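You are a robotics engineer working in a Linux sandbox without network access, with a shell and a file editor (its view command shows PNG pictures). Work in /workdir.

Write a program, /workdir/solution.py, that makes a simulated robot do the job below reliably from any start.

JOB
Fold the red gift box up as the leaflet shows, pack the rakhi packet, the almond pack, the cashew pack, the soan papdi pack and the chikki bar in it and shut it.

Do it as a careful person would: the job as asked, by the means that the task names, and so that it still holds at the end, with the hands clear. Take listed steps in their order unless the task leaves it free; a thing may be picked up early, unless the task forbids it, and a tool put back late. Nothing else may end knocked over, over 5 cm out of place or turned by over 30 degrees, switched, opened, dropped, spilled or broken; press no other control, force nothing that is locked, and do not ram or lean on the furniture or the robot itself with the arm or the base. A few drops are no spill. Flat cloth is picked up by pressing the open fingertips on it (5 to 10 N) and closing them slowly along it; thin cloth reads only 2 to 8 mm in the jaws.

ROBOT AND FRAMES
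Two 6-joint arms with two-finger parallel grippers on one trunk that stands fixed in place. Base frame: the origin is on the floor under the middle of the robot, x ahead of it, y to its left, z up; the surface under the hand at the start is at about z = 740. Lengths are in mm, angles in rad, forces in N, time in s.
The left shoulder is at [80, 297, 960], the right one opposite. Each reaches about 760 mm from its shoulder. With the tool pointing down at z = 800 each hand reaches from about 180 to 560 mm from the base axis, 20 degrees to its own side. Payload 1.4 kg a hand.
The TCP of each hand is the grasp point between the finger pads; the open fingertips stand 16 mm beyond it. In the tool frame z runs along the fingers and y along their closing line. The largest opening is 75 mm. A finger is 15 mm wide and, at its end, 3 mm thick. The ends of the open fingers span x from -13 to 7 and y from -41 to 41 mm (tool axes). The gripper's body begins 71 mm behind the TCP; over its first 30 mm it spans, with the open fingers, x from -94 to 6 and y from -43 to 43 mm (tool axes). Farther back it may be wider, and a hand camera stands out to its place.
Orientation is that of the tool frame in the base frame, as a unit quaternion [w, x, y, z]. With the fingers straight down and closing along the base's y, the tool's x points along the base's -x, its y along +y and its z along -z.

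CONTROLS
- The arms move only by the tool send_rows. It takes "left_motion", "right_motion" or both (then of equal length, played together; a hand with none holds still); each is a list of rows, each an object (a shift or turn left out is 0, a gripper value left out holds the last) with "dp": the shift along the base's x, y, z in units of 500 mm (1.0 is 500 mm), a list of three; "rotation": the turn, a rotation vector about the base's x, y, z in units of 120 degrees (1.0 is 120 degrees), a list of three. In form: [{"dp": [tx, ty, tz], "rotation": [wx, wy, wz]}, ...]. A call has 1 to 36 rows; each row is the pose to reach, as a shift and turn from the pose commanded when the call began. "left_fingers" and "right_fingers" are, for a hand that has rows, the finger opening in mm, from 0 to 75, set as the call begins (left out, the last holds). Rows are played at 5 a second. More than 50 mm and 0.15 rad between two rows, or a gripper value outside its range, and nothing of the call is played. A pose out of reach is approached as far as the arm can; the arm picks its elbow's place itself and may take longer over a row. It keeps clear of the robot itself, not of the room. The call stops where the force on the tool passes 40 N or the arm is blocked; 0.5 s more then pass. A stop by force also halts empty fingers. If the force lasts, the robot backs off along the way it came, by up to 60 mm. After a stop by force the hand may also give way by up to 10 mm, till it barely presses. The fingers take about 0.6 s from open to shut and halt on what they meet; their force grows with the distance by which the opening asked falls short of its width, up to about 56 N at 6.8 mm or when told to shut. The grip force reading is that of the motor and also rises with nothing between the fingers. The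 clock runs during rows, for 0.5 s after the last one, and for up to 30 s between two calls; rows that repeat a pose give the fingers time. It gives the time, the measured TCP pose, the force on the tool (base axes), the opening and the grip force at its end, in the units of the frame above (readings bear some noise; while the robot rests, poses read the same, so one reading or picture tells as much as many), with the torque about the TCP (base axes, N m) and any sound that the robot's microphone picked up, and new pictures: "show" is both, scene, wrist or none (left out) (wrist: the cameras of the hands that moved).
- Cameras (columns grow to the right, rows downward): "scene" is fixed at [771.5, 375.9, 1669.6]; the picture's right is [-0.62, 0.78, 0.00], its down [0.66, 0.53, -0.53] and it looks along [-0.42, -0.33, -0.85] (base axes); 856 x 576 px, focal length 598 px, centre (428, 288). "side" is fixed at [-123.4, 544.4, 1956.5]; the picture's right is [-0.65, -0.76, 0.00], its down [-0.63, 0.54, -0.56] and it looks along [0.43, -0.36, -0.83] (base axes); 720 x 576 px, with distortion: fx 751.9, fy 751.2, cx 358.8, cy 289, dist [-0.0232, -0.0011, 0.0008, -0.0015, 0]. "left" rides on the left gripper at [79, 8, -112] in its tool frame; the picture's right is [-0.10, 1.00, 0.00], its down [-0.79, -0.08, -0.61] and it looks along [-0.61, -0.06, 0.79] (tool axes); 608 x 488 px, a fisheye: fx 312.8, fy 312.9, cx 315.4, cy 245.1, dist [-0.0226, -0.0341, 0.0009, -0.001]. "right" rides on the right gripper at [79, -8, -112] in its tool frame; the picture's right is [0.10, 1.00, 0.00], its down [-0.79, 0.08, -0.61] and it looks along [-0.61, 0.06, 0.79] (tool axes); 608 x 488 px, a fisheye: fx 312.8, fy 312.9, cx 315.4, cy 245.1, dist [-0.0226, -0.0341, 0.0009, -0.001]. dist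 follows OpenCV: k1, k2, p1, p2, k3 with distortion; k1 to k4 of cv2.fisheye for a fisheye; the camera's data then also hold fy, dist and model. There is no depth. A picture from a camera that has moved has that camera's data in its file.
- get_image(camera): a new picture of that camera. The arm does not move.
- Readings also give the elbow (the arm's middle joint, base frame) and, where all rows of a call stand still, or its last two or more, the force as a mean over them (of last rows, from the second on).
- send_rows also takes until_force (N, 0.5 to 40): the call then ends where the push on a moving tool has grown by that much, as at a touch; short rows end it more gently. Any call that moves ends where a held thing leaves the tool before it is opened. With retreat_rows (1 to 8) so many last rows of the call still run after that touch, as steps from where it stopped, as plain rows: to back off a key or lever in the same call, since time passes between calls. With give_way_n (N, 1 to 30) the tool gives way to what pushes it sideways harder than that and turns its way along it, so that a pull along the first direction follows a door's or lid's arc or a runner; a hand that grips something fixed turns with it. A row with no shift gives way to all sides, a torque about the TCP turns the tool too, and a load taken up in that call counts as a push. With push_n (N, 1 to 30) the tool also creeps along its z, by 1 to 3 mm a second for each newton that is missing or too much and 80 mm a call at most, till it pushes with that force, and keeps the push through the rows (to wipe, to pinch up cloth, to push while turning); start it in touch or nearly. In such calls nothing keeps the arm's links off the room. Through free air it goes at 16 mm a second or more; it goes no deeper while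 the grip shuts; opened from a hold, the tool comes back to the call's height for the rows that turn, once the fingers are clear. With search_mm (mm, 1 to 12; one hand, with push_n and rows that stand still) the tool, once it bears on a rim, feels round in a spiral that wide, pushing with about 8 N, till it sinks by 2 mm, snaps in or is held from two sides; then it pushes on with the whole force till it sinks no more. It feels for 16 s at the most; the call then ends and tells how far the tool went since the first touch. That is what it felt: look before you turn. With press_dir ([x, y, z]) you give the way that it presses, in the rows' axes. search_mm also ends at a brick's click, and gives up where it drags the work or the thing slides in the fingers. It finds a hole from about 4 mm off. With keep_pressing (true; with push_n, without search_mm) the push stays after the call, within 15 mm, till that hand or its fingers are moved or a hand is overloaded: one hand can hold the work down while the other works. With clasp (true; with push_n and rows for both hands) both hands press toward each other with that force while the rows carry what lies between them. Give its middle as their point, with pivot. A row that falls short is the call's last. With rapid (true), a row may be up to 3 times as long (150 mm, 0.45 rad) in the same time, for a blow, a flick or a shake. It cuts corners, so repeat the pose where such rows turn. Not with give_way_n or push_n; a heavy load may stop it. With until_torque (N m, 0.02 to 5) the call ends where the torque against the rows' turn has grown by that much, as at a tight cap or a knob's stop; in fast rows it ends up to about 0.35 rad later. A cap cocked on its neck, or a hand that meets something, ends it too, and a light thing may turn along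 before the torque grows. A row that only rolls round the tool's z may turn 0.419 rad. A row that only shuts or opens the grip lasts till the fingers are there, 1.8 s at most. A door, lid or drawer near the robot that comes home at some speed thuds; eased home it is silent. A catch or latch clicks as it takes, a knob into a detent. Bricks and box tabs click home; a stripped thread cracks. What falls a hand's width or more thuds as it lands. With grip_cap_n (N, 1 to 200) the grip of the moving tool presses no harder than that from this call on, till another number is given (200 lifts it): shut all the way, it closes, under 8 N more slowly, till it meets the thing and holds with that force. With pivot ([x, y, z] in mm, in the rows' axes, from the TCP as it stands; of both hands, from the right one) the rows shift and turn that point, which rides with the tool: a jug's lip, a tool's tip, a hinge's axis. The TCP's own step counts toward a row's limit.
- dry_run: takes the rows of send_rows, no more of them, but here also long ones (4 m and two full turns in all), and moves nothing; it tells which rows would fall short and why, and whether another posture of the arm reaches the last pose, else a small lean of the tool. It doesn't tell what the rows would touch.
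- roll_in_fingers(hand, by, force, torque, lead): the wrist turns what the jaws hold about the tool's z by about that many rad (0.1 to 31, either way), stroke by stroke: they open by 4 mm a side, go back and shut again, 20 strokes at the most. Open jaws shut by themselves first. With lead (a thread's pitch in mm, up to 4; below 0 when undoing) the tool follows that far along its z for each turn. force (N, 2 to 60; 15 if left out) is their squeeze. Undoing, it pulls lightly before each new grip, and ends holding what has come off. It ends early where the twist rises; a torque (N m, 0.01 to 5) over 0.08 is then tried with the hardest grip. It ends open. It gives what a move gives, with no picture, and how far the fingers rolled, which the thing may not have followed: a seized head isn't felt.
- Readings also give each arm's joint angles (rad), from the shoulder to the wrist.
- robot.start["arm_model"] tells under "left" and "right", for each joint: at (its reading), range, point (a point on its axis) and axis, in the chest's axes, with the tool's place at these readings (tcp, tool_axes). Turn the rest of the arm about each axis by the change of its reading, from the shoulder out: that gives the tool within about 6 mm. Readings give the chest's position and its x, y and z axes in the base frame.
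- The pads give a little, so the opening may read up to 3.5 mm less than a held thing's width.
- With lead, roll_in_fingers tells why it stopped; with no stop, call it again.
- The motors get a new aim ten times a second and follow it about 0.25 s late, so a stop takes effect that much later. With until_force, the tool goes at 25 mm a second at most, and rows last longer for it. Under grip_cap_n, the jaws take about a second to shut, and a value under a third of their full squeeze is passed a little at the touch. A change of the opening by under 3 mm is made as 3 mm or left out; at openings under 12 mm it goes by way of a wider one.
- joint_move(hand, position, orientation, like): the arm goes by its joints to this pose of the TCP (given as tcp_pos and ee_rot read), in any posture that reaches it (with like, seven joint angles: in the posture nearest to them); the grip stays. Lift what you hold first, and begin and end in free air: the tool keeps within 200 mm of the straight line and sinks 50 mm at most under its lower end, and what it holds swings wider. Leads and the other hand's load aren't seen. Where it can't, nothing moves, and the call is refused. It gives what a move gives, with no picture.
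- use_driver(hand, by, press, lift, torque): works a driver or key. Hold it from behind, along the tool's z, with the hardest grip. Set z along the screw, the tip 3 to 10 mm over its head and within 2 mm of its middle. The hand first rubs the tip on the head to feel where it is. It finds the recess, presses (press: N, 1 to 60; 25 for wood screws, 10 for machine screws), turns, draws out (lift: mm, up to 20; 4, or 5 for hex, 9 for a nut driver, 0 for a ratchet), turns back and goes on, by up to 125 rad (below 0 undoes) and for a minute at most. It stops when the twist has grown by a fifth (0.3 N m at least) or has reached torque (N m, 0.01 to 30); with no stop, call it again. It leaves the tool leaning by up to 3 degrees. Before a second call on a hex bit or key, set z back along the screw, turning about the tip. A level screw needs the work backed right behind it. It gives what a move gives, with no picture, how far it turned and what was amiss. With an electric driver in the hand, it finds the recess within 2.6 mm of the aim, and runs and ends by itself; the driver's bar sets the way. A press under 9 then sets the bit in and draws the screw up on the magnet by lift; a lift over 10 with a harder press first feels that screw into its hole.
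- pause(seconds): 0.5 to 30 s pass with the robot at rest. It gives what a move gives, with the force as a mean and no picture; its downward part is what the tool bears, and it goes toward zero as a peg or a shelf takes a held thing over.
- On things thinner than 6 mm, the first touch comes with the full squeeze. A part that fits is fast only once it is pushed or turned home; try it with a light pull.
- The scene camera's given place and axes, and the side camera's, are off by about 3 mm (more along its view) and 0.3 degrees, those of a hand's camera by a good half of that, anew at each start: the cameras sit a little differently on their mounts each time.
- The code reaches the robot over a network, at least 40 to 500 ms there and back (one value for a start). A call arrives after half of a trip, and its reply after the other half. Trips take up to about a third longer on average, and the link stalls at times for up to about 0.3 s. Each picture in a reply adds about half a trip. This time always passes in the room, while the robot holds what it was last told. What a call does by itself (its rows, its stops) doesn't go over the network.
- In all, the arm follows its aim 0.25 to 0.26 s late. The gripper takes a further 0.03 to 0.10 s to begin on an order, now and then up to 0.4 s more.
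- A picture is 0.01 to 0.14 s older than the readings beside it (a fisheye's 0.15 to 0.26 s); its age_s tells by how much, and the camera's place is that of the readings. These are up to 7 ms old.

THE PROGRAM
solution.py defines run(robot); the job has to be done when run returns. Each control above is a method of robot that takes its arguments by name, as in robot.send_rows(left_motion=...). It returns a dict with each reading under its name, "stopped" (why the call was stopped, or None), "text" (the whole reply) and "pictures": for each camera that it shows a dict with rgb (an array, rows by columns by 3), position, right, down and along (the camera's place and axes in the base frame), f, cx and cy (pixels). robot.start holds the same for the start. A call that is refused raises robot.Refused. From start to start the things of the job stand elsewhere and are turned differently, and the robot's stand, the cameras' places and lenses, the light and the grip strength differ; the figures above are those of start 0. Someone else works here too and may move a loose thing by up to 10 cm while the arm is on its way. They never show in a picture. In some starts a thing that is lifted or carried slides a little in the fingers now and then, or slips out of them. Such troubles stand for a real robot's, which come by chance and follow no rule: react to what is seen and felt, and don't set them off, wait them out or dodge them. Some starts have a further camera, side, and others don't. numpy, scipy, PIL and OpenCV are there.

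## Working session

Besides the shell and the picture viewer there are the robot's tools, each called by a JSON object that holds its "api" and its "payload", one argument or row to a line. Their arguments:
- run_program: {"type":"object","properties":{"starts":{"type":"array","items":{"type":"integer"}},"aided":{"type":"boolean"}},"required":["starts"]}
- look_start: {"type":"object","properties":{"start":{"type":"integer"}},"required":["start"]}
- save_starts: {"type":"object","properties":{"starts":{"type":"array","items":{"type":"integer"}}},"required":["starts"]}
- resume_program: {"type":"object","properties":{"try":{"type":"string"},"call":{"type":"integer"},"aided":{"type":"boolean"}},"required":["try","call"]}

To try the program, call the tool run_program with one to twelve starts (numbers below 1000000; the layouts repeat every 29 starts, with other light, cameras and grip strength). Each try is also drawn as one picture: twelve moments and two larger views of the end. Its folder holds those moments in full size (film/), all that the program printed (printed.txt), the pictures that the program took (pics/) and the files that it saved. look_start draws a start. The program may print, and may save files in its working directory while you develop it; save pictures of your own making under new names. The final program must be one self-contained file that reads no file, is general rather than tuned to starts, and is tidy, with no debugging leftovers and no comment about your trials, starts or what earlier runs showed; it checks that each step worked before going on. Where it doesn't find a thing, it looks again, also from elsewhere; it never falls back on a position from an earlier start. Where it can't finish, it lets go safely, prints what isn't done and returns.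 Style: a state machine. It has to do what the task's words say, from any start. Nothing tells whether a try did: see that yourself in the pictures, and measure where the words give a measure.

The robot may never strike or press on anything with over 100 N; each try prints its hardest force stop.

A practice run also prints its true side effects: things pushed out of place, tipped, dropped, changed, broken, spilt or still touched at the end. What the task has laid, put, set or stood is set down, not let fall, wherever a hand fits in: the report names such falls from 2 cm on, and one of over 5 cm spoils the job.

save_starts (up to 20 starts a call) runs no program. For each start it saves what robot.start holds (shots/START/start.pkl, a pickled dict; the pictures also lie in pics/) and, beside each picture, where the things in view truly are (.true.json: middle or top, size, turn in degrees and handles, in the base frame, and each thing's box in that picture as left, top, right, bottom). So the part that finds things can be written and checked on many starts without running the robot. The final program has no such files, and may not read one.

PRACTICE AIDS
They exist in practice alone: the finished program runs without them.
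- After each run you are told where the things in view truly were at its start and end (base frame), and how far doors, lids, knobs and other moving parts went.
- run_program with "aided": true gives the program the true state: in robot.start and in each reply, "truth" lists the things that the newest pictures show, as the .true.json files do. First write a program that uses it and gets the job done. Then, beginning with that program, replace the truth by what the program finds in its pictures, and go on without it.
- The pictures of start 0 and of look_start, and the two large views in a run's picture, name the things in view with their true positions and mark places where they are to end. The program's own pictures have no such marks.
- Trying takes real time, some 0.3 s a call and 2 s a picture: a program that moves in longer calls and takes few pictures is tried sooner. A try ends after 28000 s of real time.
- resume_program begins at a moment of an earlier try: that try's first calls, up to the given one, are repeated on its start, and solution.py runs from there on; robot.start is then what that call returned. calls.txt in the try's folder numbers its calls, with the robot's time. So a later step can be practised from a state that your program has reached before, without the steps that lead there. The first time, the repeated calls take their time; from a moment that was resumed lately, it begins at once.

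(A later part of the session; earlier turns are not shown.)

```bash
cd /workdir/src; cat f_plan.py h_fold.py
```

```text
from e_arms import *  #DEV
# ---------------------------------------------------------------- planning a step


class Way:
    """Key poses of a hand, the first clear of the work; the tool point that works, a cost and further details."""

    def __init__(self, poses, tip, cost=0.0, **details):
        self.poses, self.tip, self.cost = np.array(poses), tip, cost
        self.__dict__.update(details)


class Step:
    """The ways to do a step, in the frame that is named as its origin.

    touches: what the hand may come near; helper: the other hand's step; force: the push down at the second key pose;
    support: how far from the table's edge the work must stay; swept: boxes that moving card passes through.
    """

    def __init__(self, title, origin, ways, opening, touches=(), helper=None, force=0, support=-np.inf, swept=()):
        self.title, self.origin, self.ways, self.opening, self.touches = title, origin, ways, opening, touches
        self.helper, self.force, self.support, self.swept = helper, force, support, swept
        self.poses, self.tips, self.costs = (np.array([getattr(w, k) for w in ways]) for k in ("poses", "tip", "cost"))


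class Plan:
    """A way, given to an arm."""

    def __init__(self, arm, step, way, score, told):
        self.arm, self.step, self.opening, self.score, self.told = arm, step, step.opening, score, told
        self.__dict__.update(way.__dict__)

    def at(self, poses):
        return self.arm.rig.origin(self.step.origin) @ np.array(poses)

    def hover(self):
        return self.at(self.poses[0])


def lowest_corner(R, across=0.0):
    """The point of a fingertip that is lowest when the tool has these axes."""
    return np.array([0.5 - 5.5 * np.clip(R[2, 0] / 0.15, -1, 1), across, 16])


def upright_axes(headings, tilts):
    return [about(Z, a) @ DOWN @ about(Y, b) for a in rad(headings) for b in rad(tilts)]


def hold_step(spots, force, swept=(), path=np.eye(4)[None]):
    """Pressing the card down at one of the spots (x, y, cost), while the carton goes along a path of poses."""
    ways = []
    for R, (x, y, cost) in product(upright_axes(np.arange(0, 360, 20), [-30, -15, 12, 28]), spots):
        tip = lowest_corner(R)
        hover, down = frame([(x, y, CARD + 55), (x, y, CARD)], R, tip)
        ways.append(Way([hover, *(path @ down), *(path[1:][-1:] @ hover)], tip, cost))
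    return Step("hold the card down", "box", ways, 50, force=force, support=22, swept=swept)


class Planner:
    """Finds which hand can do a step, and how, and brings the hands there."""

    def __init__(self, rig):
        self.rig, self.tracker, self.arms = rig, rig.tracker, rig.arms

    def rank(self, step, arm):
        """The arm's plans that are within its reach and touch nothing else, the best first."""
        origin = self.rig.origin(step.origin)
        poses = origin @ step.poses
        q, margin = self.tracker.joints(arm.hand, poses)
        offset, strain = load_offset(arm.hand, q[:, 1], -Z * step.force, step.tips)
        margin = np.minimum(margin.min(1), np.minimum(q[:, 1] + offset - LOW, HIGH - q[:, 1] - offset).min(1))
        inland = place(poses[:, 1:], step.tips[:, None])[..., 0].min(1) - self.rig.table_edge
        i = np.flatnonzero((margin > 0.02) & (strain < 1.2) & (inland > step.support))
        boxes = self.rig.solids(step.touches) + [(origin @ T, half) for T, half in step.swept]
        room = arm.room(poses[i], step.opening, boxes, tips=not set(step.touches) & set(NAMES)).min(1)
        told = chain(arm.hand, q[i, 1] + offset[i])[0]  # the robot keeps its command clear of itself
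        body = arm.room(told, step.opening, [SHELF], table=0)
        score = 4 * np.minimum(margin[i], 0.25) + np.minimum(room, 14) / 14 - step.costs[i] - strain[i]
        score -= 0.08 * norm(q[i, 0] - arm.aim) + np.maximum(14 - body, 0) / 4
        return [Plan(arm, step, step.ways[i[k]], score[k], told[k]) for k in np.argsort(-score) if room[k] > 2]

    def choose(self, step):
        """The best plan for the step and the helping hand's plan that goes with it; or None."""
        pairs = []
        for arm in self.arms:
            plans = self.rank(step, arm)[:12]
            if not step.helper:
                pairs += [(plan.score, plan, None) for plan in plans[:1]]
                continue
            helps = self.rank(step.helper, arm.other) if plans else []
            scores = np.array([help.score for help in helps])
            poses = np.array([[*help.at(help.poses), help.told] for help in helps])
            found = 0
            for plan in plans if helps else ():
                gap = arm.other.gap_to(poses, step.helper.opening, arm.balls(plan.at(plan.poses), step.opening)).min(1)
                score = plan.score + scores + np.minimum(gap, 40) / 12 - 99 * (gap < 10)
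                if gap.max() >= 10:
                    pairs.append((score.max(), plan, helps[score.argmax()]))
                    helps[score.argmax()].gap = gap[score.argmax()]  #DEV
                    found += 1
                if found == 3:
                    break
        return max(pairs, key=lambda pair: pair[0])[1:] if pairs else None

    def require(self, step):
        pair = self.choose(step)
        if pair is None:
            raise OutOfReach(step)
        return pair

    def take_up(self, step):
        """Brings the hands over their work, and one that holds the card down onto it; returns their plans."""
        pair = plan, helper = self.require(step)
        arm, other = plan.arm, plan.arm.other
        note(step.title, "", plan, helper)  #DEV
        arm.regain()
        other.regain()
        if not helper:
            if arm.gap_to(plan.at(plan.poses), plan.opening, other.balls()).min() < 30:
                other.park()
            arm.travel(plan.hover(), plan.opening, rest=1, look=True)
            self.rig.verify()
            return pair
        first, second = helper, plan
        if other.gap_to(helper.hover(), 75, arm.balls()) < arm.gap_to(plan.hover(), 75, other.balls()):
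            first, second = plan, helper
        first.arm.travel(first.hover(), first.opening)
        nodes = second.arm.route(second.hover(), 75)
        if nodes is None:
            first.arm.park()
            second.arm.travel(second.hover(), second.opening)
            second, nodes = first, first.arm.route(first.hover(), 75)
        if nodes is None:
            raise Trouble("the arms are in each other's way")
        second.arm.follow(nodes, rest=1, fingers=second.opening, look=True)
        self.rig.verify()
        if helper.step.force:
            self.press(helper)
        return pair

    def press(self, plan):
        down, force = plan.at(plan.poses[1]), plan.step.force
        plan.arm.glide([shifted(down, Z * 12), down, down], [NO_FORCE, NO_FORCE, -Z * force], plan.tip, 15, rest=0)
        log("  press", plan.arm.hand, force, plan.arm.force)  #DEV
        if plan.arm.force[2] < force * 0.6 - 7:
            raise Trouble("the pressing hand does not bear on the card")

    def let_go(self, plan, **how):
        arm = plan.arm
        arm.glide([arm.goal, shifted(arm.goal, Z * 10), shifted(arm.goal, Z * 60)], tip=plan.tip, **{"rest": 0, **how})


class OutOfReach(Trouble):
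    def __init__(self, step):
        super().__init__("the hands cannot get there to " + step.title)
        self.step = step


from g_steps import *  #DEV
# ---------------------------------------------------------------- working the card

SLIDE_SHARE = 0.68  # of the way that the fingertips go, the blank under them follows about this much

class Folder(Planner):
    """The steps that move and bend the carton."""

    def edge(self, name, hinge):
        """The lower corner of a panel's free edge, in the frame of the crease that is to bend."""
        panel = PANELS[name]
        point = place(self.tracker.frames()[name] @ panel.crease, (panel.length, 0, -CARD / 2))
        return local(self.rig.origin(hinge), point) * (1, 0, 1)

    def slide(self, target):
        """Presses both hands on the blank and slides it to a pose."""
        move = blend(np.eye(4), np.linalg.inv(self.tracker.box) @ target, np.array([0.9 / SLIDE_SHARE]), np.zeros(3))[0]
        plans = self.take_up(slide_step(move))
        self.press(plans[0])
        count = int(norm(move[:3, 3]) / 12 + abs(heading_of(move)) / 0.06) + 3
        path, paths = self.tracker.box @ blend(np.eye(4), move, np.linspace(0, 1, count), np.zeros(3)), {}
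        for plan in plans:
            poses = path @ plan.poses[1]
            pushes = (0.45 * unit(np.gradient(place(poses, plan.tip), axis=0)) - Z) * plan.step.force
            paths[plan.arm] = plan.arm.rows(self.tracker.joints(plan.arm.hand, poses)[0], pushes, plan.tip)
        grips = [local(self.tracker.box, place(plan.arm.pose, plan.tip)) for plan in plans]
        self.rig.play(paths)
        for plan in plans: note("slid", "floor", plan.arm)  #DEV
        ends = [place(plan.arm.pose, plan.tip) for plan in plans]
        heading = np.arctan2(*(ends[1] - ends[0])[1::-1]) - np.arctan2(*(grips[1] - grips[0])[1::-1])
        moved = frame(np.mean(ends, 0), about(Z, heading), np.mean(grips, 0))
        moved = blend(self.tracker.box, moved, np.array([SLIDE_SHARE]), np.zeros(3))[0]
        self.tracker.assume([0, 1, 2], [*moved[:2, 3], heading_of(moved)], [4 + norm(move[:3, 3]) / 8] * 2 + [0.06])
        log("predicted", self.tracker.x[:2], deg(self.tracker.x[2]))  #DEV
        self.let_go(plans[0])
        self.let_go(plans[1], rest=1, look=True)

    def drag(self, target):
        """Pinches a standing side and slides the carton to a pose."""
        start = self.tracker.box
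        plan = self.take_up(drag_step(self.tracker.angles, np.linalg.inv(start) @ target))[0]
        arm, poses = plan.arm, plan.at(plan.poses)
        arm.approach(poses[0], plan.tip)
        arm.glide(plan.at(plan.poses[1]), tip=plan.tip, step=15, rest=0)
        arm.stay(4, fingers=0, cap=20)
        note("pinch", plan.name, arm, plan.tip)  #DEV
        grasp = np.linalg.inv(self.tracker.box) @ arm.pose
        arm.glide(poses[2:-1], tip=plan.tip, step=16, turn=0.07)
        arm.settle()
        note("dragged", "floor", arm)  #DEV
        arm.stay(2, fingers=30)
        moved = arm.pose @ np.linalg.inv(grasp)
        self.tracker.assume([0, 1, 2], [*moved[:2, 3], heading_of(moved)], [6, 6, 0.07])
        self.tracker.assume_fold(plan.name, self.tracker.angles[plan.name], rad(6))
        log("predicted", self.tracker.x[:2], deg(self.tracker.x[2]))  #DEV
        arm.rise(75, look=True)

    def pry(self, name):
        """Lifts the edge of a flat panel: one finger holds its parent down, the other nips the edge; the hand leans in."""
        plan = self.take_up(pry_step(name))[0]
        arm, outer, length = plan.arm, plan.tip, PANELS[name].length
        middle, inner = outer * (1, 0, 1), outer * (1, -(length + 5) / plan.opening, 1)
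        arm.approach(plan.at(shifted(plan.poses[1], Z * 12)), middle)
        reached = 0.0
        with suppress(Stopped):
            arm.glide(plan.at([plan.poses[1]] * 2), [NO_FORCE, -Z * 9], middle, step=6, rest=0)
            note("land", name, arm, outer)  #DEV
            arm.stay(2, fingers=length + 7)
            arm.glide(arm.pose, -Z * 22, middle, rest=0)
            note("seat", name, arm, outer * (1, arm.opening / plan.opening, 1))  #DEV
            pivot, seated, axis = place(arm.pose, inner), arm.pose[:3, :3], self.rig.origin(name)[:3, 1]
            arm.glide(arm.pose, -Z * 24, inner * (1, 0.7, 1), rest=0)
            arm.stay(2, fingers=length - 4, cap=13)
            note("nip", name, arm, outer * (1, arm.opening / plan.opening, 1))  #DEV
            for leans in rad(np.linspace(2, 38 if name == "inner" else 31, 18)).reshape(3, -1):
                if arm.squeeze < 2.5 or arm.opening < length - 3:
                    break
                arm.glide(frame(np.tile(pivot, (6, 1)), about(axis, -leans) @ seated, inner), -Z * 24, inner, rest=0)
                reached = leans[-1] * (1.15 if arm.squeeze > 2.5 else 0.85)
                note(f"lean {deg(reached):.0f}", name, arm, inner)  #DEV
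        arm.glide(arm.goal, tip=inner, rest=0, fingers=arm.opening + 6)
        self.tracker.loosen(4)
        for panel, share in (("top", 0.45), ("inner", 0.55)) if name == "inner" else ((name, 1),):
            self.tracker.assume_fold(panel, max(self.tracker.angles[panel], rest_angle(reached * share)), rad(4))
        arm.glide([shifted(arm.goal, Z * 25), plan.at(shifted(plan.poses[0], -X * 15))], look=True)

    def fold(self, name, hinge, last):
        """Hooks a fingerpad under a lifted edge and carries it round, while the other hand holds the carton."""
        plan, holder = self.take_up(fold_step(name, hinge, self.edge(name, hinge), self.tracker.angles, last))
        arm = plan.arm

        def poses(points):
            return plan.at(frame(points + Y * plan.along, plan.R, plan.tip))

        arm.approach(plan.at(shifted(plan.poses[1], Z * 14)), plan.tip)
        points, forces = sweep(self.edge(name, hinge), hinge, self.tracker.angles[hinge], last, plan.lean)
        forces = forces @ self.rig.origin(hinge)[:3, :3].T
        landing = -Z * 2.5 * (points[0, 2] < 2)
        arm.glide(poses(points[0] + [(9, 0, 4), (5, 0, 0), (0, 0, 0)]), [NO_FORCE, landing, forces[0] + landing], plan.tip,
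                  step=6, rest=0)
        note("hook", hinge, arm, plan.tip)  #DEV
        for part in np.array_split(np.arange(len(points)), 2):  #DEV
            arm.glide(poses(points[part]), forces[part], plan.tip, rest=0); note("sweep", hinge, arm, plan.tip)  #DEV
        #FIN arm.glide(poses(points), forces, plan.tip, rest=0)
        if last > rad(150):
            arm.glide(poses(points[-1] - Z * 3), forces[-1] - Z * (0 if "side" in name else 5), plan.tip, rest=0)
            note("more", hinge, arm, plan.tip)  #DEV
        rest = max(rest_angle(last) + rad(5), self.tracker.angles[hinge])
        turned = np.unwrap(np.arctan2(points[:, 2], points[:, 0]))
        back = np.flatnonzero(turned > turned[-1] - (last - rest) - rad(14))[::-2]
        away = points[back[-1]] * 1.1 + X * 5
        easing = np.minimum(np.linspace(0.8, 0, len(back)), 4 / norm(forces[back]))[:, None] * forces[back]
        arm.glide(poses(np.vstack([points[back], away, away + Z * 35])), [*easing, NO_FORCE, NO_FORCE], plan.tip, rest=0)
        self.tracker.loosen(1)
        self.tracker.assume_fold(hinge, rest, rad(6))
        if "side" in name:
            for ear in family(name)[1:]:
                self.tracker.assume_fold(ear, -rad(33), rad(10))
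        self.let_go(holder)
        arm.rise(20, look=True)

    def fold_ear(self, name):
        """Sweeps a finger round an ear's crease, low down so that the side keeps its angle, till the ear stays in."""
        plan, holder = self.take_up(ear_step(name, self.tracker.angles[name]))
        arm = plan.arm
        arm.approach(plan.hover(), plan.tip)
        poses, tip, forces = ear_sweep(name, self.tracker.angles[name], *plan.style)
        poses, forces = plan.at(poses), forces @ self.tracker.box[:3, :3].T
        arm.glide(poses[0], tip=tip, step=15, rest=0)
        note("down", name, arm, None)  #DEV
        for part in np.array_split(np.arange(len(poses)), 2):  #DEV
            arm.glide(poses[part], forces[part], tip, step=14, turn=0.14, rest=0); note("sweep", name, arm, None)  #DEV
        #FIN arm.glide(poses, forces, tip, step=14, turn=0.14, rest=0)
        back = poses[:-12:-2]
        arm.glide([*back, shifted(back[-1], Z * 65)], tip=tip, rest=0)
        side = PANELS[name].parent
        self.tracker.loosen(1)
        self.tracker.assume_fold(name, rad(87), rad(6))
        self.tracker.assume_fold(side, self.tracker.angles[side] - rad(4), rad(5))
        self.let_go(holder)
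        arm.stay(look=True)

    def straighten(self, name, angle, push=0):
        """Pinches a standing panel, which leaves it parallel to the fingers; with a push, they slide down it."""
        plan = self.take_up(pinch_step(name, angle, (-22, 0, 22), 12))[0]
        arm = plan.arm
        arm.glide(plan.at(plan.poses[1]), tip=plan.tip, step=15, rest=0)
        arm.stay(6 if push else 4, fingers=0, cap=8 if push else 12)
        note("pinch", name, arm, plan.tip)  #DEV
        if push:
            arm.glide([shifted(arm.goal, -Z * 6)] * 2, [-Z * push, NO_FORCE], plan.tip, step=3, rest=0)
            note("pushed", name, arm, plan.tip)  #DEV
        arm.stay(1, fingers=30)
        self.tracker.loosen(3)
        self.tracker.assume_fold(name, angle - rad(2), rad(4))
        arm.rise(75, look=True)

    def tuck(self):
        """Pushes the raised front strip up, over and down, and closes the fingers on the double wall."""
        plan, holder = self.take_up(tuck_step(self.tracker.angles))
        arm, turn = plan.arm, self.rig.origin("front")[:3, :3].T
        arm.approach(plan.at(plan.poses[1]), plan.tip)
        points, forces = tuck_sweep(self.tracker.angles)
        for part in np.array_split(np.arange(len(points)), 3):  #DEV
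            arm.glide(plan.at(frame(points[part], plan.R, plan.tip)), forces[part] @ turn, plan.tip, step=10, rest=0); note("sweep", "front", arm, plan.tip)  #DEV
        #FIN arm.glide(plan.at(frame(points, plan.R, plan.tip)), forces @ turn, plan.tip, step=10, rest=0)

        def move(opening, outer, height, lean, push, **how):
            """Takes the outer fingertip that far from the front wall, and the inner one to that height."""
            R = stance(rad(lean), plan.side, plan.tilt)
            tip = lowest_corner(R, plan.side * opening / 2)
            pose = plan.at(frame((outer - opening, 0, height), R, tip))
            for _ in range(2):  # card that slips off a finger ends the call
                with suppress(Stopped):
                    arm.glide(pose, -push * Z, tip, step=5, turn=0.06, **{"rest": 0, **how})
                    break
                if norm(arm.force) > 25:
                    break
            note("down", "front", arm, tip)  #DEV

        for opening, height, lean in ((45, 36, 8), (35, 28, 2), (35, 16, 0), (35, 5, 0)):
            move(opening, 1, height, lean, 4, fingers=opening, cap=25)
        move(9, 1, 6, -2, 2, fingers=0, cap=30, rest=3)
        for lean in (-7, -14):
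            if arm.opening > 10.8:
                move(arm.opening, 1, 8, lean, 6, fingers=0, cap=35, rest=2)
        move(9, 1, 8, -2, 8, fingers=0, cap=8, rest=3)
        if arm.squeeze > 16:  # only in a light grip can the inner wall slide down
            move(9, 1, 8, -2, 2, fingers=13, rest=1)
            move(9, 1, 8, -2, 6, fingers=0, cap=8, rest=5)
        move(9, 1, 6, -2, 14, rest=2)
        move(9, 1, 8, -2, 2)
        move(60, 26, 14, 0, 0, fingers=66, rest=2)
        arm.rise(70)
        self.let_go(holder)
        self.tracker.loosen(4, rad(3))
        for name in ("front", "top", "inner", "fore+", "fore-", "side+", "side-"):
            self.tracker.assume_fold(name, np.pi / 2, rad(4))
        arm.rise(35, look=True)

    def click(self):
        """Presses on the front wall, so that its tabs click into the floor."""
        plan = self.take_up(click_step())[0]
        plan.arm.approach(plan.hover(), plan.tip)
        self.press(plan)
        note("click", "front", plan.arm, plan.tip)  #DEV
        self.let_go(plan, rest=1, look=True)

    def lift_lid(self):
        """Takes the lid by a standing wing and raises it, which bends the back wall up."""
        plan, holder = self.take_up(lift_step(self.tracker.angles))
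        arm = plan.arm
        arm.approach(plan.hover(), plan.tip)
        arm.glide(plan.at(plan.poses[1]), tip=plan.tip, step=15, rest=0)
        arm.stay(4, fingers=0, cap=10)
        note("pinch", "back", arm, plan.tip)  #DEV
        arm.glide(plan.at(plan.poses[2:]), Z * 0.8, plan.tip, step=15, turn=0.08, rest=0)
        note("lifted", "back", arm, plan.tip)  #DEV
        arm.glide(plan.at(plan.poses[:4:-1]), tip=plan.tip, step=20, rest=0)
        arm.stay(2, fingers=40)
        self.tracker.loosen(1.5, rad(2))
        self.tracker.assume_fold("back", rad(15), rad(4))
        arm.glide(arm.goal @ frame(-Z * 60), look=True)
        self.let_go(holder)

    def shut(self):
        """Swings the lid down till it is ajar, lets the other hand push its flap in, and presses it home."""
        plan, guide = self.take_up(shut_step(self.tracker.angles))
        arm, pushes = plan.arm, plan.pushes @ self.tracker.box[:3, :3].T
        guide.arm.approach(guide.hover(), guide.tip)
        guide.arm.glide(guide.at(guide.poses[1]), tip=guide.tip, step=10, rest=0)
        note("stop", "front", guide.arm, guide.tip)  #DEV
        arm.glide(plan.at(plan.poses[1]), tip=plan.tip, rest=0)
        arm.glide(plan.at(plan.poses[2:-5]), pushes[:-5], plan.tip, step=12, rest=0)
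        note("ajar", "back", arm, plan.tip)  #DEV
        self.tracker.loosen(2)
        self.tracker.assume_fold("back", rad(89), rad(2))
        self.tracker.assume_fold("lid", LID_AJAR - rad(92), rad(3))
        expected, ajar = self.rig.origin("flap")[2, 3], place(arm.pose, plan.tip)[2]
        guide.arm.glide(guide.at(guide.poses[2:4]), tip=guide.tip, step=12, look=True)
        self.rig.verify()
        guide.arm.settle()
        first = shifted(guide.at(guide.poses[4]), Z * np.clip(self.rig.origin("flap")[2, 3] - expected, -5, 6))
        inward = -2 * self.rig.origin("front")[:3, 0]
        guide.arm.glide(first, inward, guide.tip, step=6, rest=0)
        note("push", "front", guide.arm, guide.tip); note("push", "back", arm, plan.tip)  #DEV
        t = np.linspace(0, 1, 9)[1:]
        self.rig.play({hand: hand.rows(self.tracker.joints(hand.hand, blend(hand.goal, last, t, tip))[0], push, tip)
                       for hand, last, push, tip in ((arm, plan.at(plan.poses[-3]), pushes[-3], plan.tip),
                                                     (guide.arm, guide.at(guide.poses[5]), inward, guide.tip))})
        note("in", "front", guide.arm, guide.tip); note("in", "back", arm, plan.tip)  #DEV
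        guide.arm.glide(guide.at(guide.poses[6]), tip=guide.tip, step=12, rest=0)
        note("out", "back", arm, plan.tip)  #DEV
        arm.glide(plan.at(plan.poses[-2:]), -Z * 3.5, plan.tip, step=6)
        note(f"light {ajar - place(arm.pose, plan.tip)[2]:.0f}", "back", arm, plan.tip)  #DEV
        if ajar - place(arm.pose, plan.tip)[2] > 32:  # else the flap stands on the wall, and a press would bend it
            arm.glide(arm.goal, -Z * 12, plan.tip, rest=2)
            note("home", "back", arm, plan.tip)  #DEV
            angles = dict.fromkeys(LID, np.pi / 2)
        else:
            arm.glide(plan.at(plan.poses[-5:1:-1]), tip=plan.tip, step=15, rest=0)
            angles = {"back": rad(50), "lid": rad(48)}
        for name, angle in angles.items():
            self.tracker.assume_fold(name, angle, rad(4))
        self.tracker.loosen(4)
        self.let_go(plan, rest=1, look=True)
        note("free", "back", arm, plan.tip)  #DEV
```

```bash
cd /workdir/src; cat g_steps.py x_dev.py
```

```text
from f_plan import *  #DEV
# ---------------------------------------------------------------- ways to work the card
# A crease's frame has x toward the panel's free edge as it lies flat, y along the crease and z up.

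ALONG = {"side": (-58, 0, 58), "wing": (-22, 22), "flap": (-50, 0, 50), "inner": (-18, 18)}
TILTS = rad([-24, -12, 0, 12, 24])
LID, LID_RAISED, LID_AJAR = family("back"), rad(75), rad(156)


def stance(lean, side, tilt=0.0):
    """Tool axes that close across a crease, leaning out over it and tilted along it."""
    z = np.array([-np.sin(lean), 0, -np.cos(lean)])
    y = side * np.array([-np.cos(lean), 0, np.sin(lean)])
    return np.c_[np.cross(y, z), y, z] @ about(Y, tilt)


def radial(a):
    return np.stack([np.cos(a), 0 * a, np.sin(a)], -1)


def some(rows, count):
    return rows[np.linspace(0, len(rows) - 1, count).round().astype(int)]


def holding(hinge, swept):
    """The other hand's step while that crease is bent."""
    if hinge == "front":
        return hold_step([(x, y, 0) for x in (-35, 0, 35) for y in (25, 50)], 20, swept)
    if hinge == "flap":
        return hold_step([(x, y, 0) for x in (-35, 0, 35) for y in (-20, 30, 60)], 14, swept)
    s = np.sign(PANELS[hinge].crease[0, 3])
    rows, force = ((-62, 0, 62), 24) if "side" in hinge else ((175, 215, 250, 280), 18)
    return hold_step([(-s * x, y, abs(x - 20) / 100) for x in (-25, 5, 35) for y in rows], force, swept)


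def pry_step(name):
    length = PANELS[name].length
    level = np.arcsin(CARD / (length + 10))
    keys = [((6, 0, 45), level), ((6, 0, 0), level), ((-18, 0, 42), -0.7)]
    ways = []
    for side, tilt, along in product((1, -1), TILTS, ALONG[name.rstrip("+-")]):
        outer = lowest_corner(stance(0, side, tilt), -side * (length + 19) / 2)
        edge = np.array([length, along, -CARD / 2])
        poses = [frame(edge + by, stance(lean, side, tilt), outer) for by, lean in keys]
        ways.append(Way(poses, outer, abs(along) / 300 + 4 * abs(tilt), side=side, tilt=tilt, level=level))
    return Step("pry up the " + name, name, ways, length + 19, family(name), force=20, support=-length - 6)


def sweep(edge, hinge, rest, last, lean):
    """The fingertip's way and push that carry an edge round a crease, from where it rests up to the angle last."""
    first, radius = np.arctan2(edge[2], edge[0]), norm(edge)
    a = np.linspace(first, first + last - rest, int((last - rest) * radius / (5 if radius < 80 else 10)) + 2)
    depth = np.minimum(max(edge[2] + CARD / 2, 4) + 8 * (a - first), 12.5 if radius < 80 else 16)
    points = radius * radial(a) - depth[:, None] * radial(np.maximum(a, np.pi / 2 - lean))
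    turning = crease_moment(hinge, a - first + rest, rest) / norm(points)
    grip = np.clip(2 - (a + lean - rad(10)) / rad(35), 0, 1) * (4 if radius < 80 else 2.5)
    return points, turning[:, None] * radial(a + np.pi / 2) - grip[:, None] * radial(a)


def fold_states(angles, hinge, last):
    """The carton's frames as a crease is bent up to that angle; a side that is folded far over splays its ears."""
    states = []
    for angle in np.r_[np.linspace(rad(40), min(last, rad(135)), 4), rad([147, 154, 158] if last > rad(150) else [])]:
        splay = -rad(np.interp(deg(angle), [136, 147, 154, 158], [0, 28, 50, 66]))
        ears = dict.fromkeys(family(hinge)[1:], splay) if "side" in hinge else {}
        states.append(panel_frames(np.eye(4), {**angles, hinge: angle, **ears}))
    return states


def fold_step(name, hinge, edge, angles, last):
    ways, leans = [], rad([10, 6, 1])
    for lean in leans:
        points = sweep(edge, hinge, angles[hinge], last, lean)[0]
        points = np.vstack([points[0] + (8, 0, 50), points[0] + X * 12, some(points, 6)])
        for side, tilt, along in product((1, -1), rad([-30, -15, 0, 15, 30]), ALONG[name.rstrip("+-")]):
            R = stance(lean, side, tilt)
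            tip = lowest_corner(R, -side * 37.5)
            cost = abs(along) / 200 + abs(tilt) / 2 + 6 * (leans[0] - lean)
            ways.append(Way(frame(points + Y * along, R, tip), tip, cost, R=R, along=along, lean=lean))
    states = fold_states(angles, hinge, last)
    holder = holding(hinge, [box for frames in states for box in panel_boxes(frames, family(hinge))])
    into_crease = np.linalg.inv(states[0][PANELS[hinge].parent] @ PANELS[hinge].crease)
    ears = [(into_crease @ T, half) for frames in states[4:] for T, half in panel_boxes(frames, family(hinge)[1:])]
    return Step("fold the " + hinge, hinge, ways, 75, family(hinge), holder, swept=ears)


def ear_sweep(name, angle, headings, lean, tilt):
    """The tool's poses, its working point and its push round an ear's crease, in the box's frame."""
    s, e = np.sign(PANELS[name].crease[:2, 3])
    a = np.linspace(angle - rad(17), rad(160), int((rad(177) - angle) / rad(10)) + 2)
    turns = np.linspace(*headings, len(a))
    points = 44 * np.c_[-np.sin(a), np.cos(a), 0 * a]
    face = np.array([np.cos(turns[0]), np.sin(turns[0]), 0])
    points[0] += face * max(60 * np.sin(turns[0] - angle) + 13 - points[0] @ face, 0)  # the whole finger clears the ear
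    points = (points + (103, 83.3, 11)) * (s, e, 1)
    turns = (s < 0) * np.pi + s * e * turns
    tip = np.array([6, -s * e * 37.5, 16])
    pushes = np.c_[-s * np.cos(a), -e * np.sin(a), 0 * a] * np.clip(0.3 + (a - angle) / 2.5, 0, 1.4)[:, None]
    return frame(points, about(Z, turns) @ stance(lean, s * e, tilt), tip), tip, pushes


def ear_step(name, angle):
    ways = []
    for first, last, tilt, lean in product(rad([-35, -18, 0, 8]), rad([-8, 0, 20, 40]), rad([0, 14, 28]), rad([10, 1])):
        poses, tip, _ = ear_sweep(name, angle, (first, last), lean, tilt)
        keys = [shifted(poses[0], Z * 62), *some(poses, 6), shifted(poses[max(len(poses) - 10, 0)], Z * 62)]
        ways.append(Way(keys, tip, abs(first - min(angle, 0)) + abs(last - 0.45) + abs(tilt - 0.2) + (lean < 0.1) / 2,
                        style=((first, last), lean, tilt)))
    spots = [(x, y, 0) for x in (-40, 0, 40) for y in ((40, 115, 170) if "fore" in name else (-40, -110))]
    return Step("fold the ear " + name, "box", ways, 75, [name] + family(PANELS[name].parent), hold_step(spots, 16))


def pinch_step(name, angle, alongs, height):
    """Closing the fingers on a standing panel, so that it stands at that angle."""
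    ways = []
    for side, tilt, along in product((1, -1), TILTS, alongs):
        R = stance(np.pi / 2 - angle, side, tilt)
        tip, point = lowest_corner(R), height * radial(np.array(angle)) + Y * along
        ways.append(Way(frame([point + Z * (68 - height), point], R, tip), tip, abs(tilt) + abs(along) / 200))
    return Step("pinch the " + name, name, ways, 56, [name])


def slide_step(move):
    """Sliding the flat blank under the fingertips of both hands; move is its new pose in its present frame."""
    path = blend(np.eye(4), move, np.linspace(0, 1, 3), np.zeros(3))
    step, step.helper = (hold_step([(x, y, abs(x) / 150 + abs(y - rows[0]) / 150) for x in (-60, 0, 60) for y in rows], 8,
                                   path=path) for rows in ((-60, -115, -5), (215, 165, 110, 270)))
    step.title = "slide the blank"
    return step


def drag_step(angles, move):
    """Sliding the carton by a standing side."""
    ways, path = [], blend(np.eye(4), move, np.linspace(0, 1, 4), np.zeros(3))
    for name in [name for name in ("side+", "side-") if angles[name] > rad(55)]:
        crease = panel_frames(np.eye(4), angles)["floor"] @ PANELS[name].crease
        for way in pinch_step(name, max(angles[name], rad(84)), (-30, 0, 30), 12).ways:
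            hover, pinch = crease @ way.poses
            ways.append(Way([hover, *(path @ pinch), path[-1] @ hover], way.tip, way.cost, name=name))
    return Step("slide the carton", "box", ways, 56, NAMES)


def tuck_sweep(angles):
    """The way and push of a fingertip that take the front strip up and over, in the front crease's frame."""
    front, top, inner = (angles[name] for name in family("front"))
    last = max(rad(192), np.pi / 2 + top + inner)
    turns = np.linspace(front + top + inner, last, int((last - front - top - inner) / rad(7)) + 2)
    crease = WALL * radial(np.minimum(turns - top - inner, np.pi / 2)) + TOP * radial(turns - inner)
    points = crease + PANELS["inner"].length * radial(turns) - 13 * radial(np.maximum(turns, rad(85)))
    return points, np.interp(turns, rad([110, 180]), [1.5, 3.2])[:, None] * radial(turns + np.pi / 2)


def tuck_step(angles):
    points, forces = tuck_sweep(angles)
    clear = points[0] - 18 * radial(np.array(max(sum(angles[name] for name in family("front")) + np.pi / 2, np.pi)))
    keys, ways = np.vstack([clear + Z * 45, clear, some(points, 5)]), []
    for side, tilt in product((1, -1), TILTS):
        R = stance(rad(14), side, tilt)
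        tip = lowest_corner(R, side * 26)
        astride = frame([(-40, 0, 15), (-32, 0, 85)], stance(-rad(2), side, tilt), tip)
        ways.append(Way([*frame(keys, R, tip), *astride], tip, abs(tilt), R=R, side=side, tilt=tilt))
    holder = hold_step([(x, y, 0) for x in (-20, 0, 20) for y in (45, 58, 70)], 18)
    return Step("tuck in the front", "front", ways, 52, family("front") + ["fore+", "fore-"], holder)


def click_step():
    """Pressing on the top of the front wall with the shut fingers."""
    ways = []
    for side, tilt, along in product((1, -1), TILTS, (-25, 0, 25)):
        R = stance(0, side, tilt)
        tip = lowest_corner(R)
        ways.append(Way(frame([(-4, along, WALL + 14), (-4, along, WALL + 2)], R, tip), tip, abs(tilt) + abs(along) / 100))
    return Step("click the tabs home", "front", ways, 0, family("front") + ["fore+", "fore-"], force=27)


def lid_states(angles, totals):
    """The carton's frames as the lid is pushed up through those angles to the table; the back wall goes first."""
    states, now = [], angles["back"] + angles["lid"]
    for total in totals:
        back = min(angles["back"] + 0.88 * (total - now), rad(89))
        states.append(panel_frames(np.eye(4), {**angles, "back": back, "lid": total - back}))
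    return states


def hold_under_lid(states):
    swept = [box for frames in states for box in panel_boxes(frames, LID)]
    return hold_step([(x, y, 0) for x in (-30, 0, 30) for y in (-15, -40)], 14, swept)


def lift_step(angles):
    """Raising the lid by one of its standing wings, which pivots a little between the fingers."""
    totals = np.linspace(angles["back"] + angles["lid"], LID_RAISED, 9)
    states, ways = lid_states(angles, totals), []
    for name, s in (("wing+", 1), ("wing-", -1)):
        creases = np.array([frames["lid"] @ PANELS[name].crease for frames in states])
        for way in pinch_step(name, angles[name], (s * 15,), 22).ways:
            poses = creases @ way.poses[1]
            slip = about(Y, -0.5 * (totals - totals[0]) * np.sign(poses[0, 0, 1]))
            poses = frame(place(poses, way.tip), poses[:, :3, :3] @ slip, way.tip)
            if poses[0, 1, 0] > 0:  # the fingers' broad side faces away from the flap
                ways.append(Way([creases[0] @ way.poses[0], *poses], way.tip, abs(poses[0, 1, 2] + 0.2)))
    return Step("fold the back wall up", "box", ways, 40, ["lid", "wing+", "wing-"], hold_under_lid(states))


def shut_step(angles):
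    """Pushing the lid over from behind with the tips of the shut fingers."""
    now, ways = min(angles["back"] + angles["lid"], LID_AJAR - rad(8)), []
    totals = np.r_[np.linspace(now, LID_AJAR, int((LID_AJAR - now) / rad(8)) + 2), rad([160, 163, 167, 173, 180])]
    states = lid_states(angles, totals)
    lids = np.array([frames["lid"] @ PANELS["back"].crease for frames in states])
    turn = PANELS["back"].crease[:3, :3]
    for lean, side, tilt, along in product(rad([40, 28]), (1, -1), TILTS, (-30, 0, 30)):
        R = turn @ stance(lean, side, tilt)
        tip = lowest_corner(R, side * 3)
        rim = np.maximum(totals, np.pi / 2 - lean + rad(10))
        depth = np.interp(totals, rad([60, 125]), [20, 55])  # sliding down the upright lid keeps the tray on the table
        points = place(lids, (216, along, -CARD / 2)) - depth[:, None] * radial(rim) @ turn.T
        points[:, 2] = np.maximum(points[:, 2], 6)
        clear = points[0] + Y * 22
        ways.append(Way(frame([clear - 45 * R[:, 2], clear, *points], R, tip), tip,
                        abs(tilt) + abs(along) / 100 + (lean < 0.6) * (now < 0.8),
                        pushes=np.interp(totals, rad([15, 100, 165]), [0, 1.3, 2.3])[:, None] * radial(totals + np.pi / 2) @ turn.T))
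    return Step("shut the lid", "box", ways, 0, LID, guide_step())


def guide_step():
    """The shut fingers stand before the front wall as a stop, and then push the flap in behind that wall."""
    ways, points = [], np.array([(22, 62), (3, 40), (24, 56), (22, 104), (-21, 99), (-14, 69), (26, 86)])
    for side, tilt, along in product((1, -1), TILTS, (-30, 0, 30)):
        R = stance(rad(36), side, tilt)
        tip = lowest_corner(R, side * 3)
        ways.append(Way(frame(np.insert(points, 1, along, 1), R, tip), tip, abs(tilt) + abs(along) / 100))
    return Step("guide the flap", "front", ways, 0, family("front") + ["fore+", "fore-"])

import pickle,time,os,io
np.set_printoptions(precision=1,suppress=True,linewidth=220,legacy='1.25')
RIG=None; N=[0]
TN={'front':'front wall','top':'wall top','inner':'inner wall','back':'back wall','lid':'lid','flap':'lid flap'}
for s_,w_ in(('+','right'),('-','left')): TN.update({'side'+s_:w_+' side','fore'+s_:w_+' front ear','aft'+s_:w_+' back ear','wing'+s_:w_+' lid wing'})
def log(*a):
    with open('out.txt','a') as f: print(N[0],*a,file=f)
def truth(r): return {x['name'].replace('red gift box ',''):x for x in (r['truth']['things'] if isinstance(r['truth'],dict) else r['truth'])} if 'truth' in r else {}
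def tang(r): t=truth(r); return {k:t[v]['now'] for k,v in TN.items() if v in t and 'now' in t[v]}
def astr(A): return ' '.join(f'{k}={v:.0f}' for k,v in A.items() if abs(v)>1.5)
def tpose(t): return frame(t['centre'],about(Z,rad(t['yaw'])))
def perr(p):
    t=truth(RIG.reply).get(p.name); m=90 if p.size[0]==p.size[1] else 180
    return t and f"err {p.pose[:3,3]-t['centre']} {(deg(heading_of(p.pose))-t['yaw']+m/2)%m-m/2:.0f} tilt {t['tilt']}"
def record(rig,order,r):
    N[0]+=1
    d={k:v for k,v in rig.reply.items() if k not in('pictures','arm_model')}
    d['pictures']={c:{**p,'rgb':cv2.imencode('.jpg',p['rgb'],[cv2.IMWRITE_JPEG_QUALITY,97,cv2.IMWRITE_JPEG_SAMPLING_FACTOR,cv2.IMWRITE_JPEG_SAMPLING_FACTOR_444])[1]} for c,p in (r.get('pictures') or {}).items()}
    d['n']=N[0]; d['tag']=''; d['kw']={k:v for k,v in order.items() if 'motion' not in k}
    if d['pictures']: d['state']=rig.tracker.snapshot(); d['packs']={k:(p.pose,p.size) for k,p in rig.packs.items()}; d['furniture']=dict(rig.furniture)
    with open('log.pkl','ab') as f: pickle.dump(d,f)
    for l in r.get('text','').split('\n'):
        if any(w in l.lower() for w in('click','thud','sound','crack','left the','slid')): log('HEARD',l[:150])
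def seen(rig,view):
    A=tang(rig.reply); t=rig.tracker; b=truth(rig.reply).get('red gift box')
    if hasattr(view,'logged') or not rig.tracking: return
    view.logged=1
    bad=' '.join(f'{k}={deg(t.angles[k]):.0f}/{v:.0f}' for k,v in A.items() if abs(deg(t.angles[k])-v)>3.5)
    log('see',view.name,f'{view.found}/{view.expected}','LOW' if agreement([view])<.68 else '',b and (t.x[:2]-b['centre'][:2]),b and round(deg(wrap(t.x[2]-rad(b['yaw']))),1),bad)
def held(packer,arm,pack):
    pose,sh=packer.finder.fit_pack(pack,RIG.views[-1:]); t=truth(RIG.reply).get(pack.name); R=arm.pose[:3,:3].T
    log('  held fit',R@(pose[:3,3]-pack.pose[:3,3]),round(sh,2),'true',t and R@(t['centre']-pack.pose[:3,3]),t and t['tilt'])
def placed(packer,pack,plan): log('PLACED',pack.name,pack.pose[:3,3],'off',pack.pose[:3,3]-plan.at(plan.spot)[:3,3],'seat',pack.seat is not None and pack.seat[:3,3],perr(pack))
def note(tag,name,a,b=None):
    r=RIG.reply
    if isinstance(a,Plan):
        f=lambda p:f"{p.arm.hand} score {p.score:.2f} at {local(RIG.tracker.box,p.at(p.poses[1])[:3,3]).round()} z {p.at(p.poses[1])[:3,2].round(2).tolist()} x {p.at(p.poses[1])[:3,0].round(1).tolist()}"
        log(f"t={r['time_s']:.0f}",tag.upper(),name,f(a),'' if b is None else f'| {f(b)} gap {b.gap:.0f}')
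    else:
        H=RIG.origin(name) if b is not None else RIG.tracker.box; b=TIP if b is None else b
        bx=truth(r).get('red gift box',{})
        log(' ',tag,local(H,place(a.pose,b)),'aim',local(H,place(a.goal,b)),'w',a.opening,'g',a.squeeze,'F',(H[:3,:3].T@a.force).round(),'tr %.0f %.2f'%apart(a.sent,read_pose(a.hand,r)),astr({k:v for k,v in tang(r).items() if name in NAMES and k in family(name)+lineage(name) or name=='front' and k[:4] in('side','fore')}),bx.get('centre',''),bx.get('yaw',''),perr(RIG.packs[name]) if name in RIG.packs else '')
class Pk(pickle.Pickler):
    def persistent_id(s,o):
        if o is RIG.robot: return 'robot'
        if o is RIG.views: return 'views'
        if isinstance(o,State): return 'S'+o.name
        if isinstance(o,type) and globals().get(o.__name__) is o and o.__module__==__name__: return 'C'+o.__name__
class Up(pickle.Unpickler):
    def persistent_load(s,i): return s.robot if i=='robot' else [] if i=='views' else State[i[1:]] if i[0]=='S' else globals()[i[1:]]
def passing(job,state):
    if state is State.CLEAR or state is State.RECOVER:
        RIG.reply={k:v for k,v in RIG.reply.items() if k!='pictures'}
        if not os.path.exists(f'ck_{N[0]}.pkl'):
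            with open(f'ck_{N[0]}.pkl','wb') as f: Pk(f).dump((job,state))
            t=job.tracker; log('CK',job.stage.name,t.x[:2].round(),round(deg(wrap(t.x[2]))),astr({k:deg(v) for k,v in t.angles.items()}))
    if state is State.RECOVER and job.tries['recover']>=STOP_RECOVER: return State.WITHDRAW
    if state.name==UNTIL: return State.WITHDRAW
    if UNTIL=='ONE' and job.tries['tuck in the front']>=1: return State.WITHDRAW
    return state
def run(robot):
    global RIG
    FROM=FROMS.get(os.getcwd().split('start')[-1])
    if FROM:
        with open(f'/workdir/runs/{FROM[0]}/ck_{FROM[1]}.pkl','rb') as f: u=Up(f); u.robot=robot; job,state=u.load()
        N[0]=int(FROM[1]); RIG=job.rig; STOP_RECOVER_=job.tries['recover']=0
    else:
        job=Job(robot); RIG=job.rig; state=State.SURVEY; N[0]=-1; record(RIG,{},robot.start)
    job.run(state)
    log('END',job.stage.name,'t',RIG.reply['time_s'],dict(job.tries))
```

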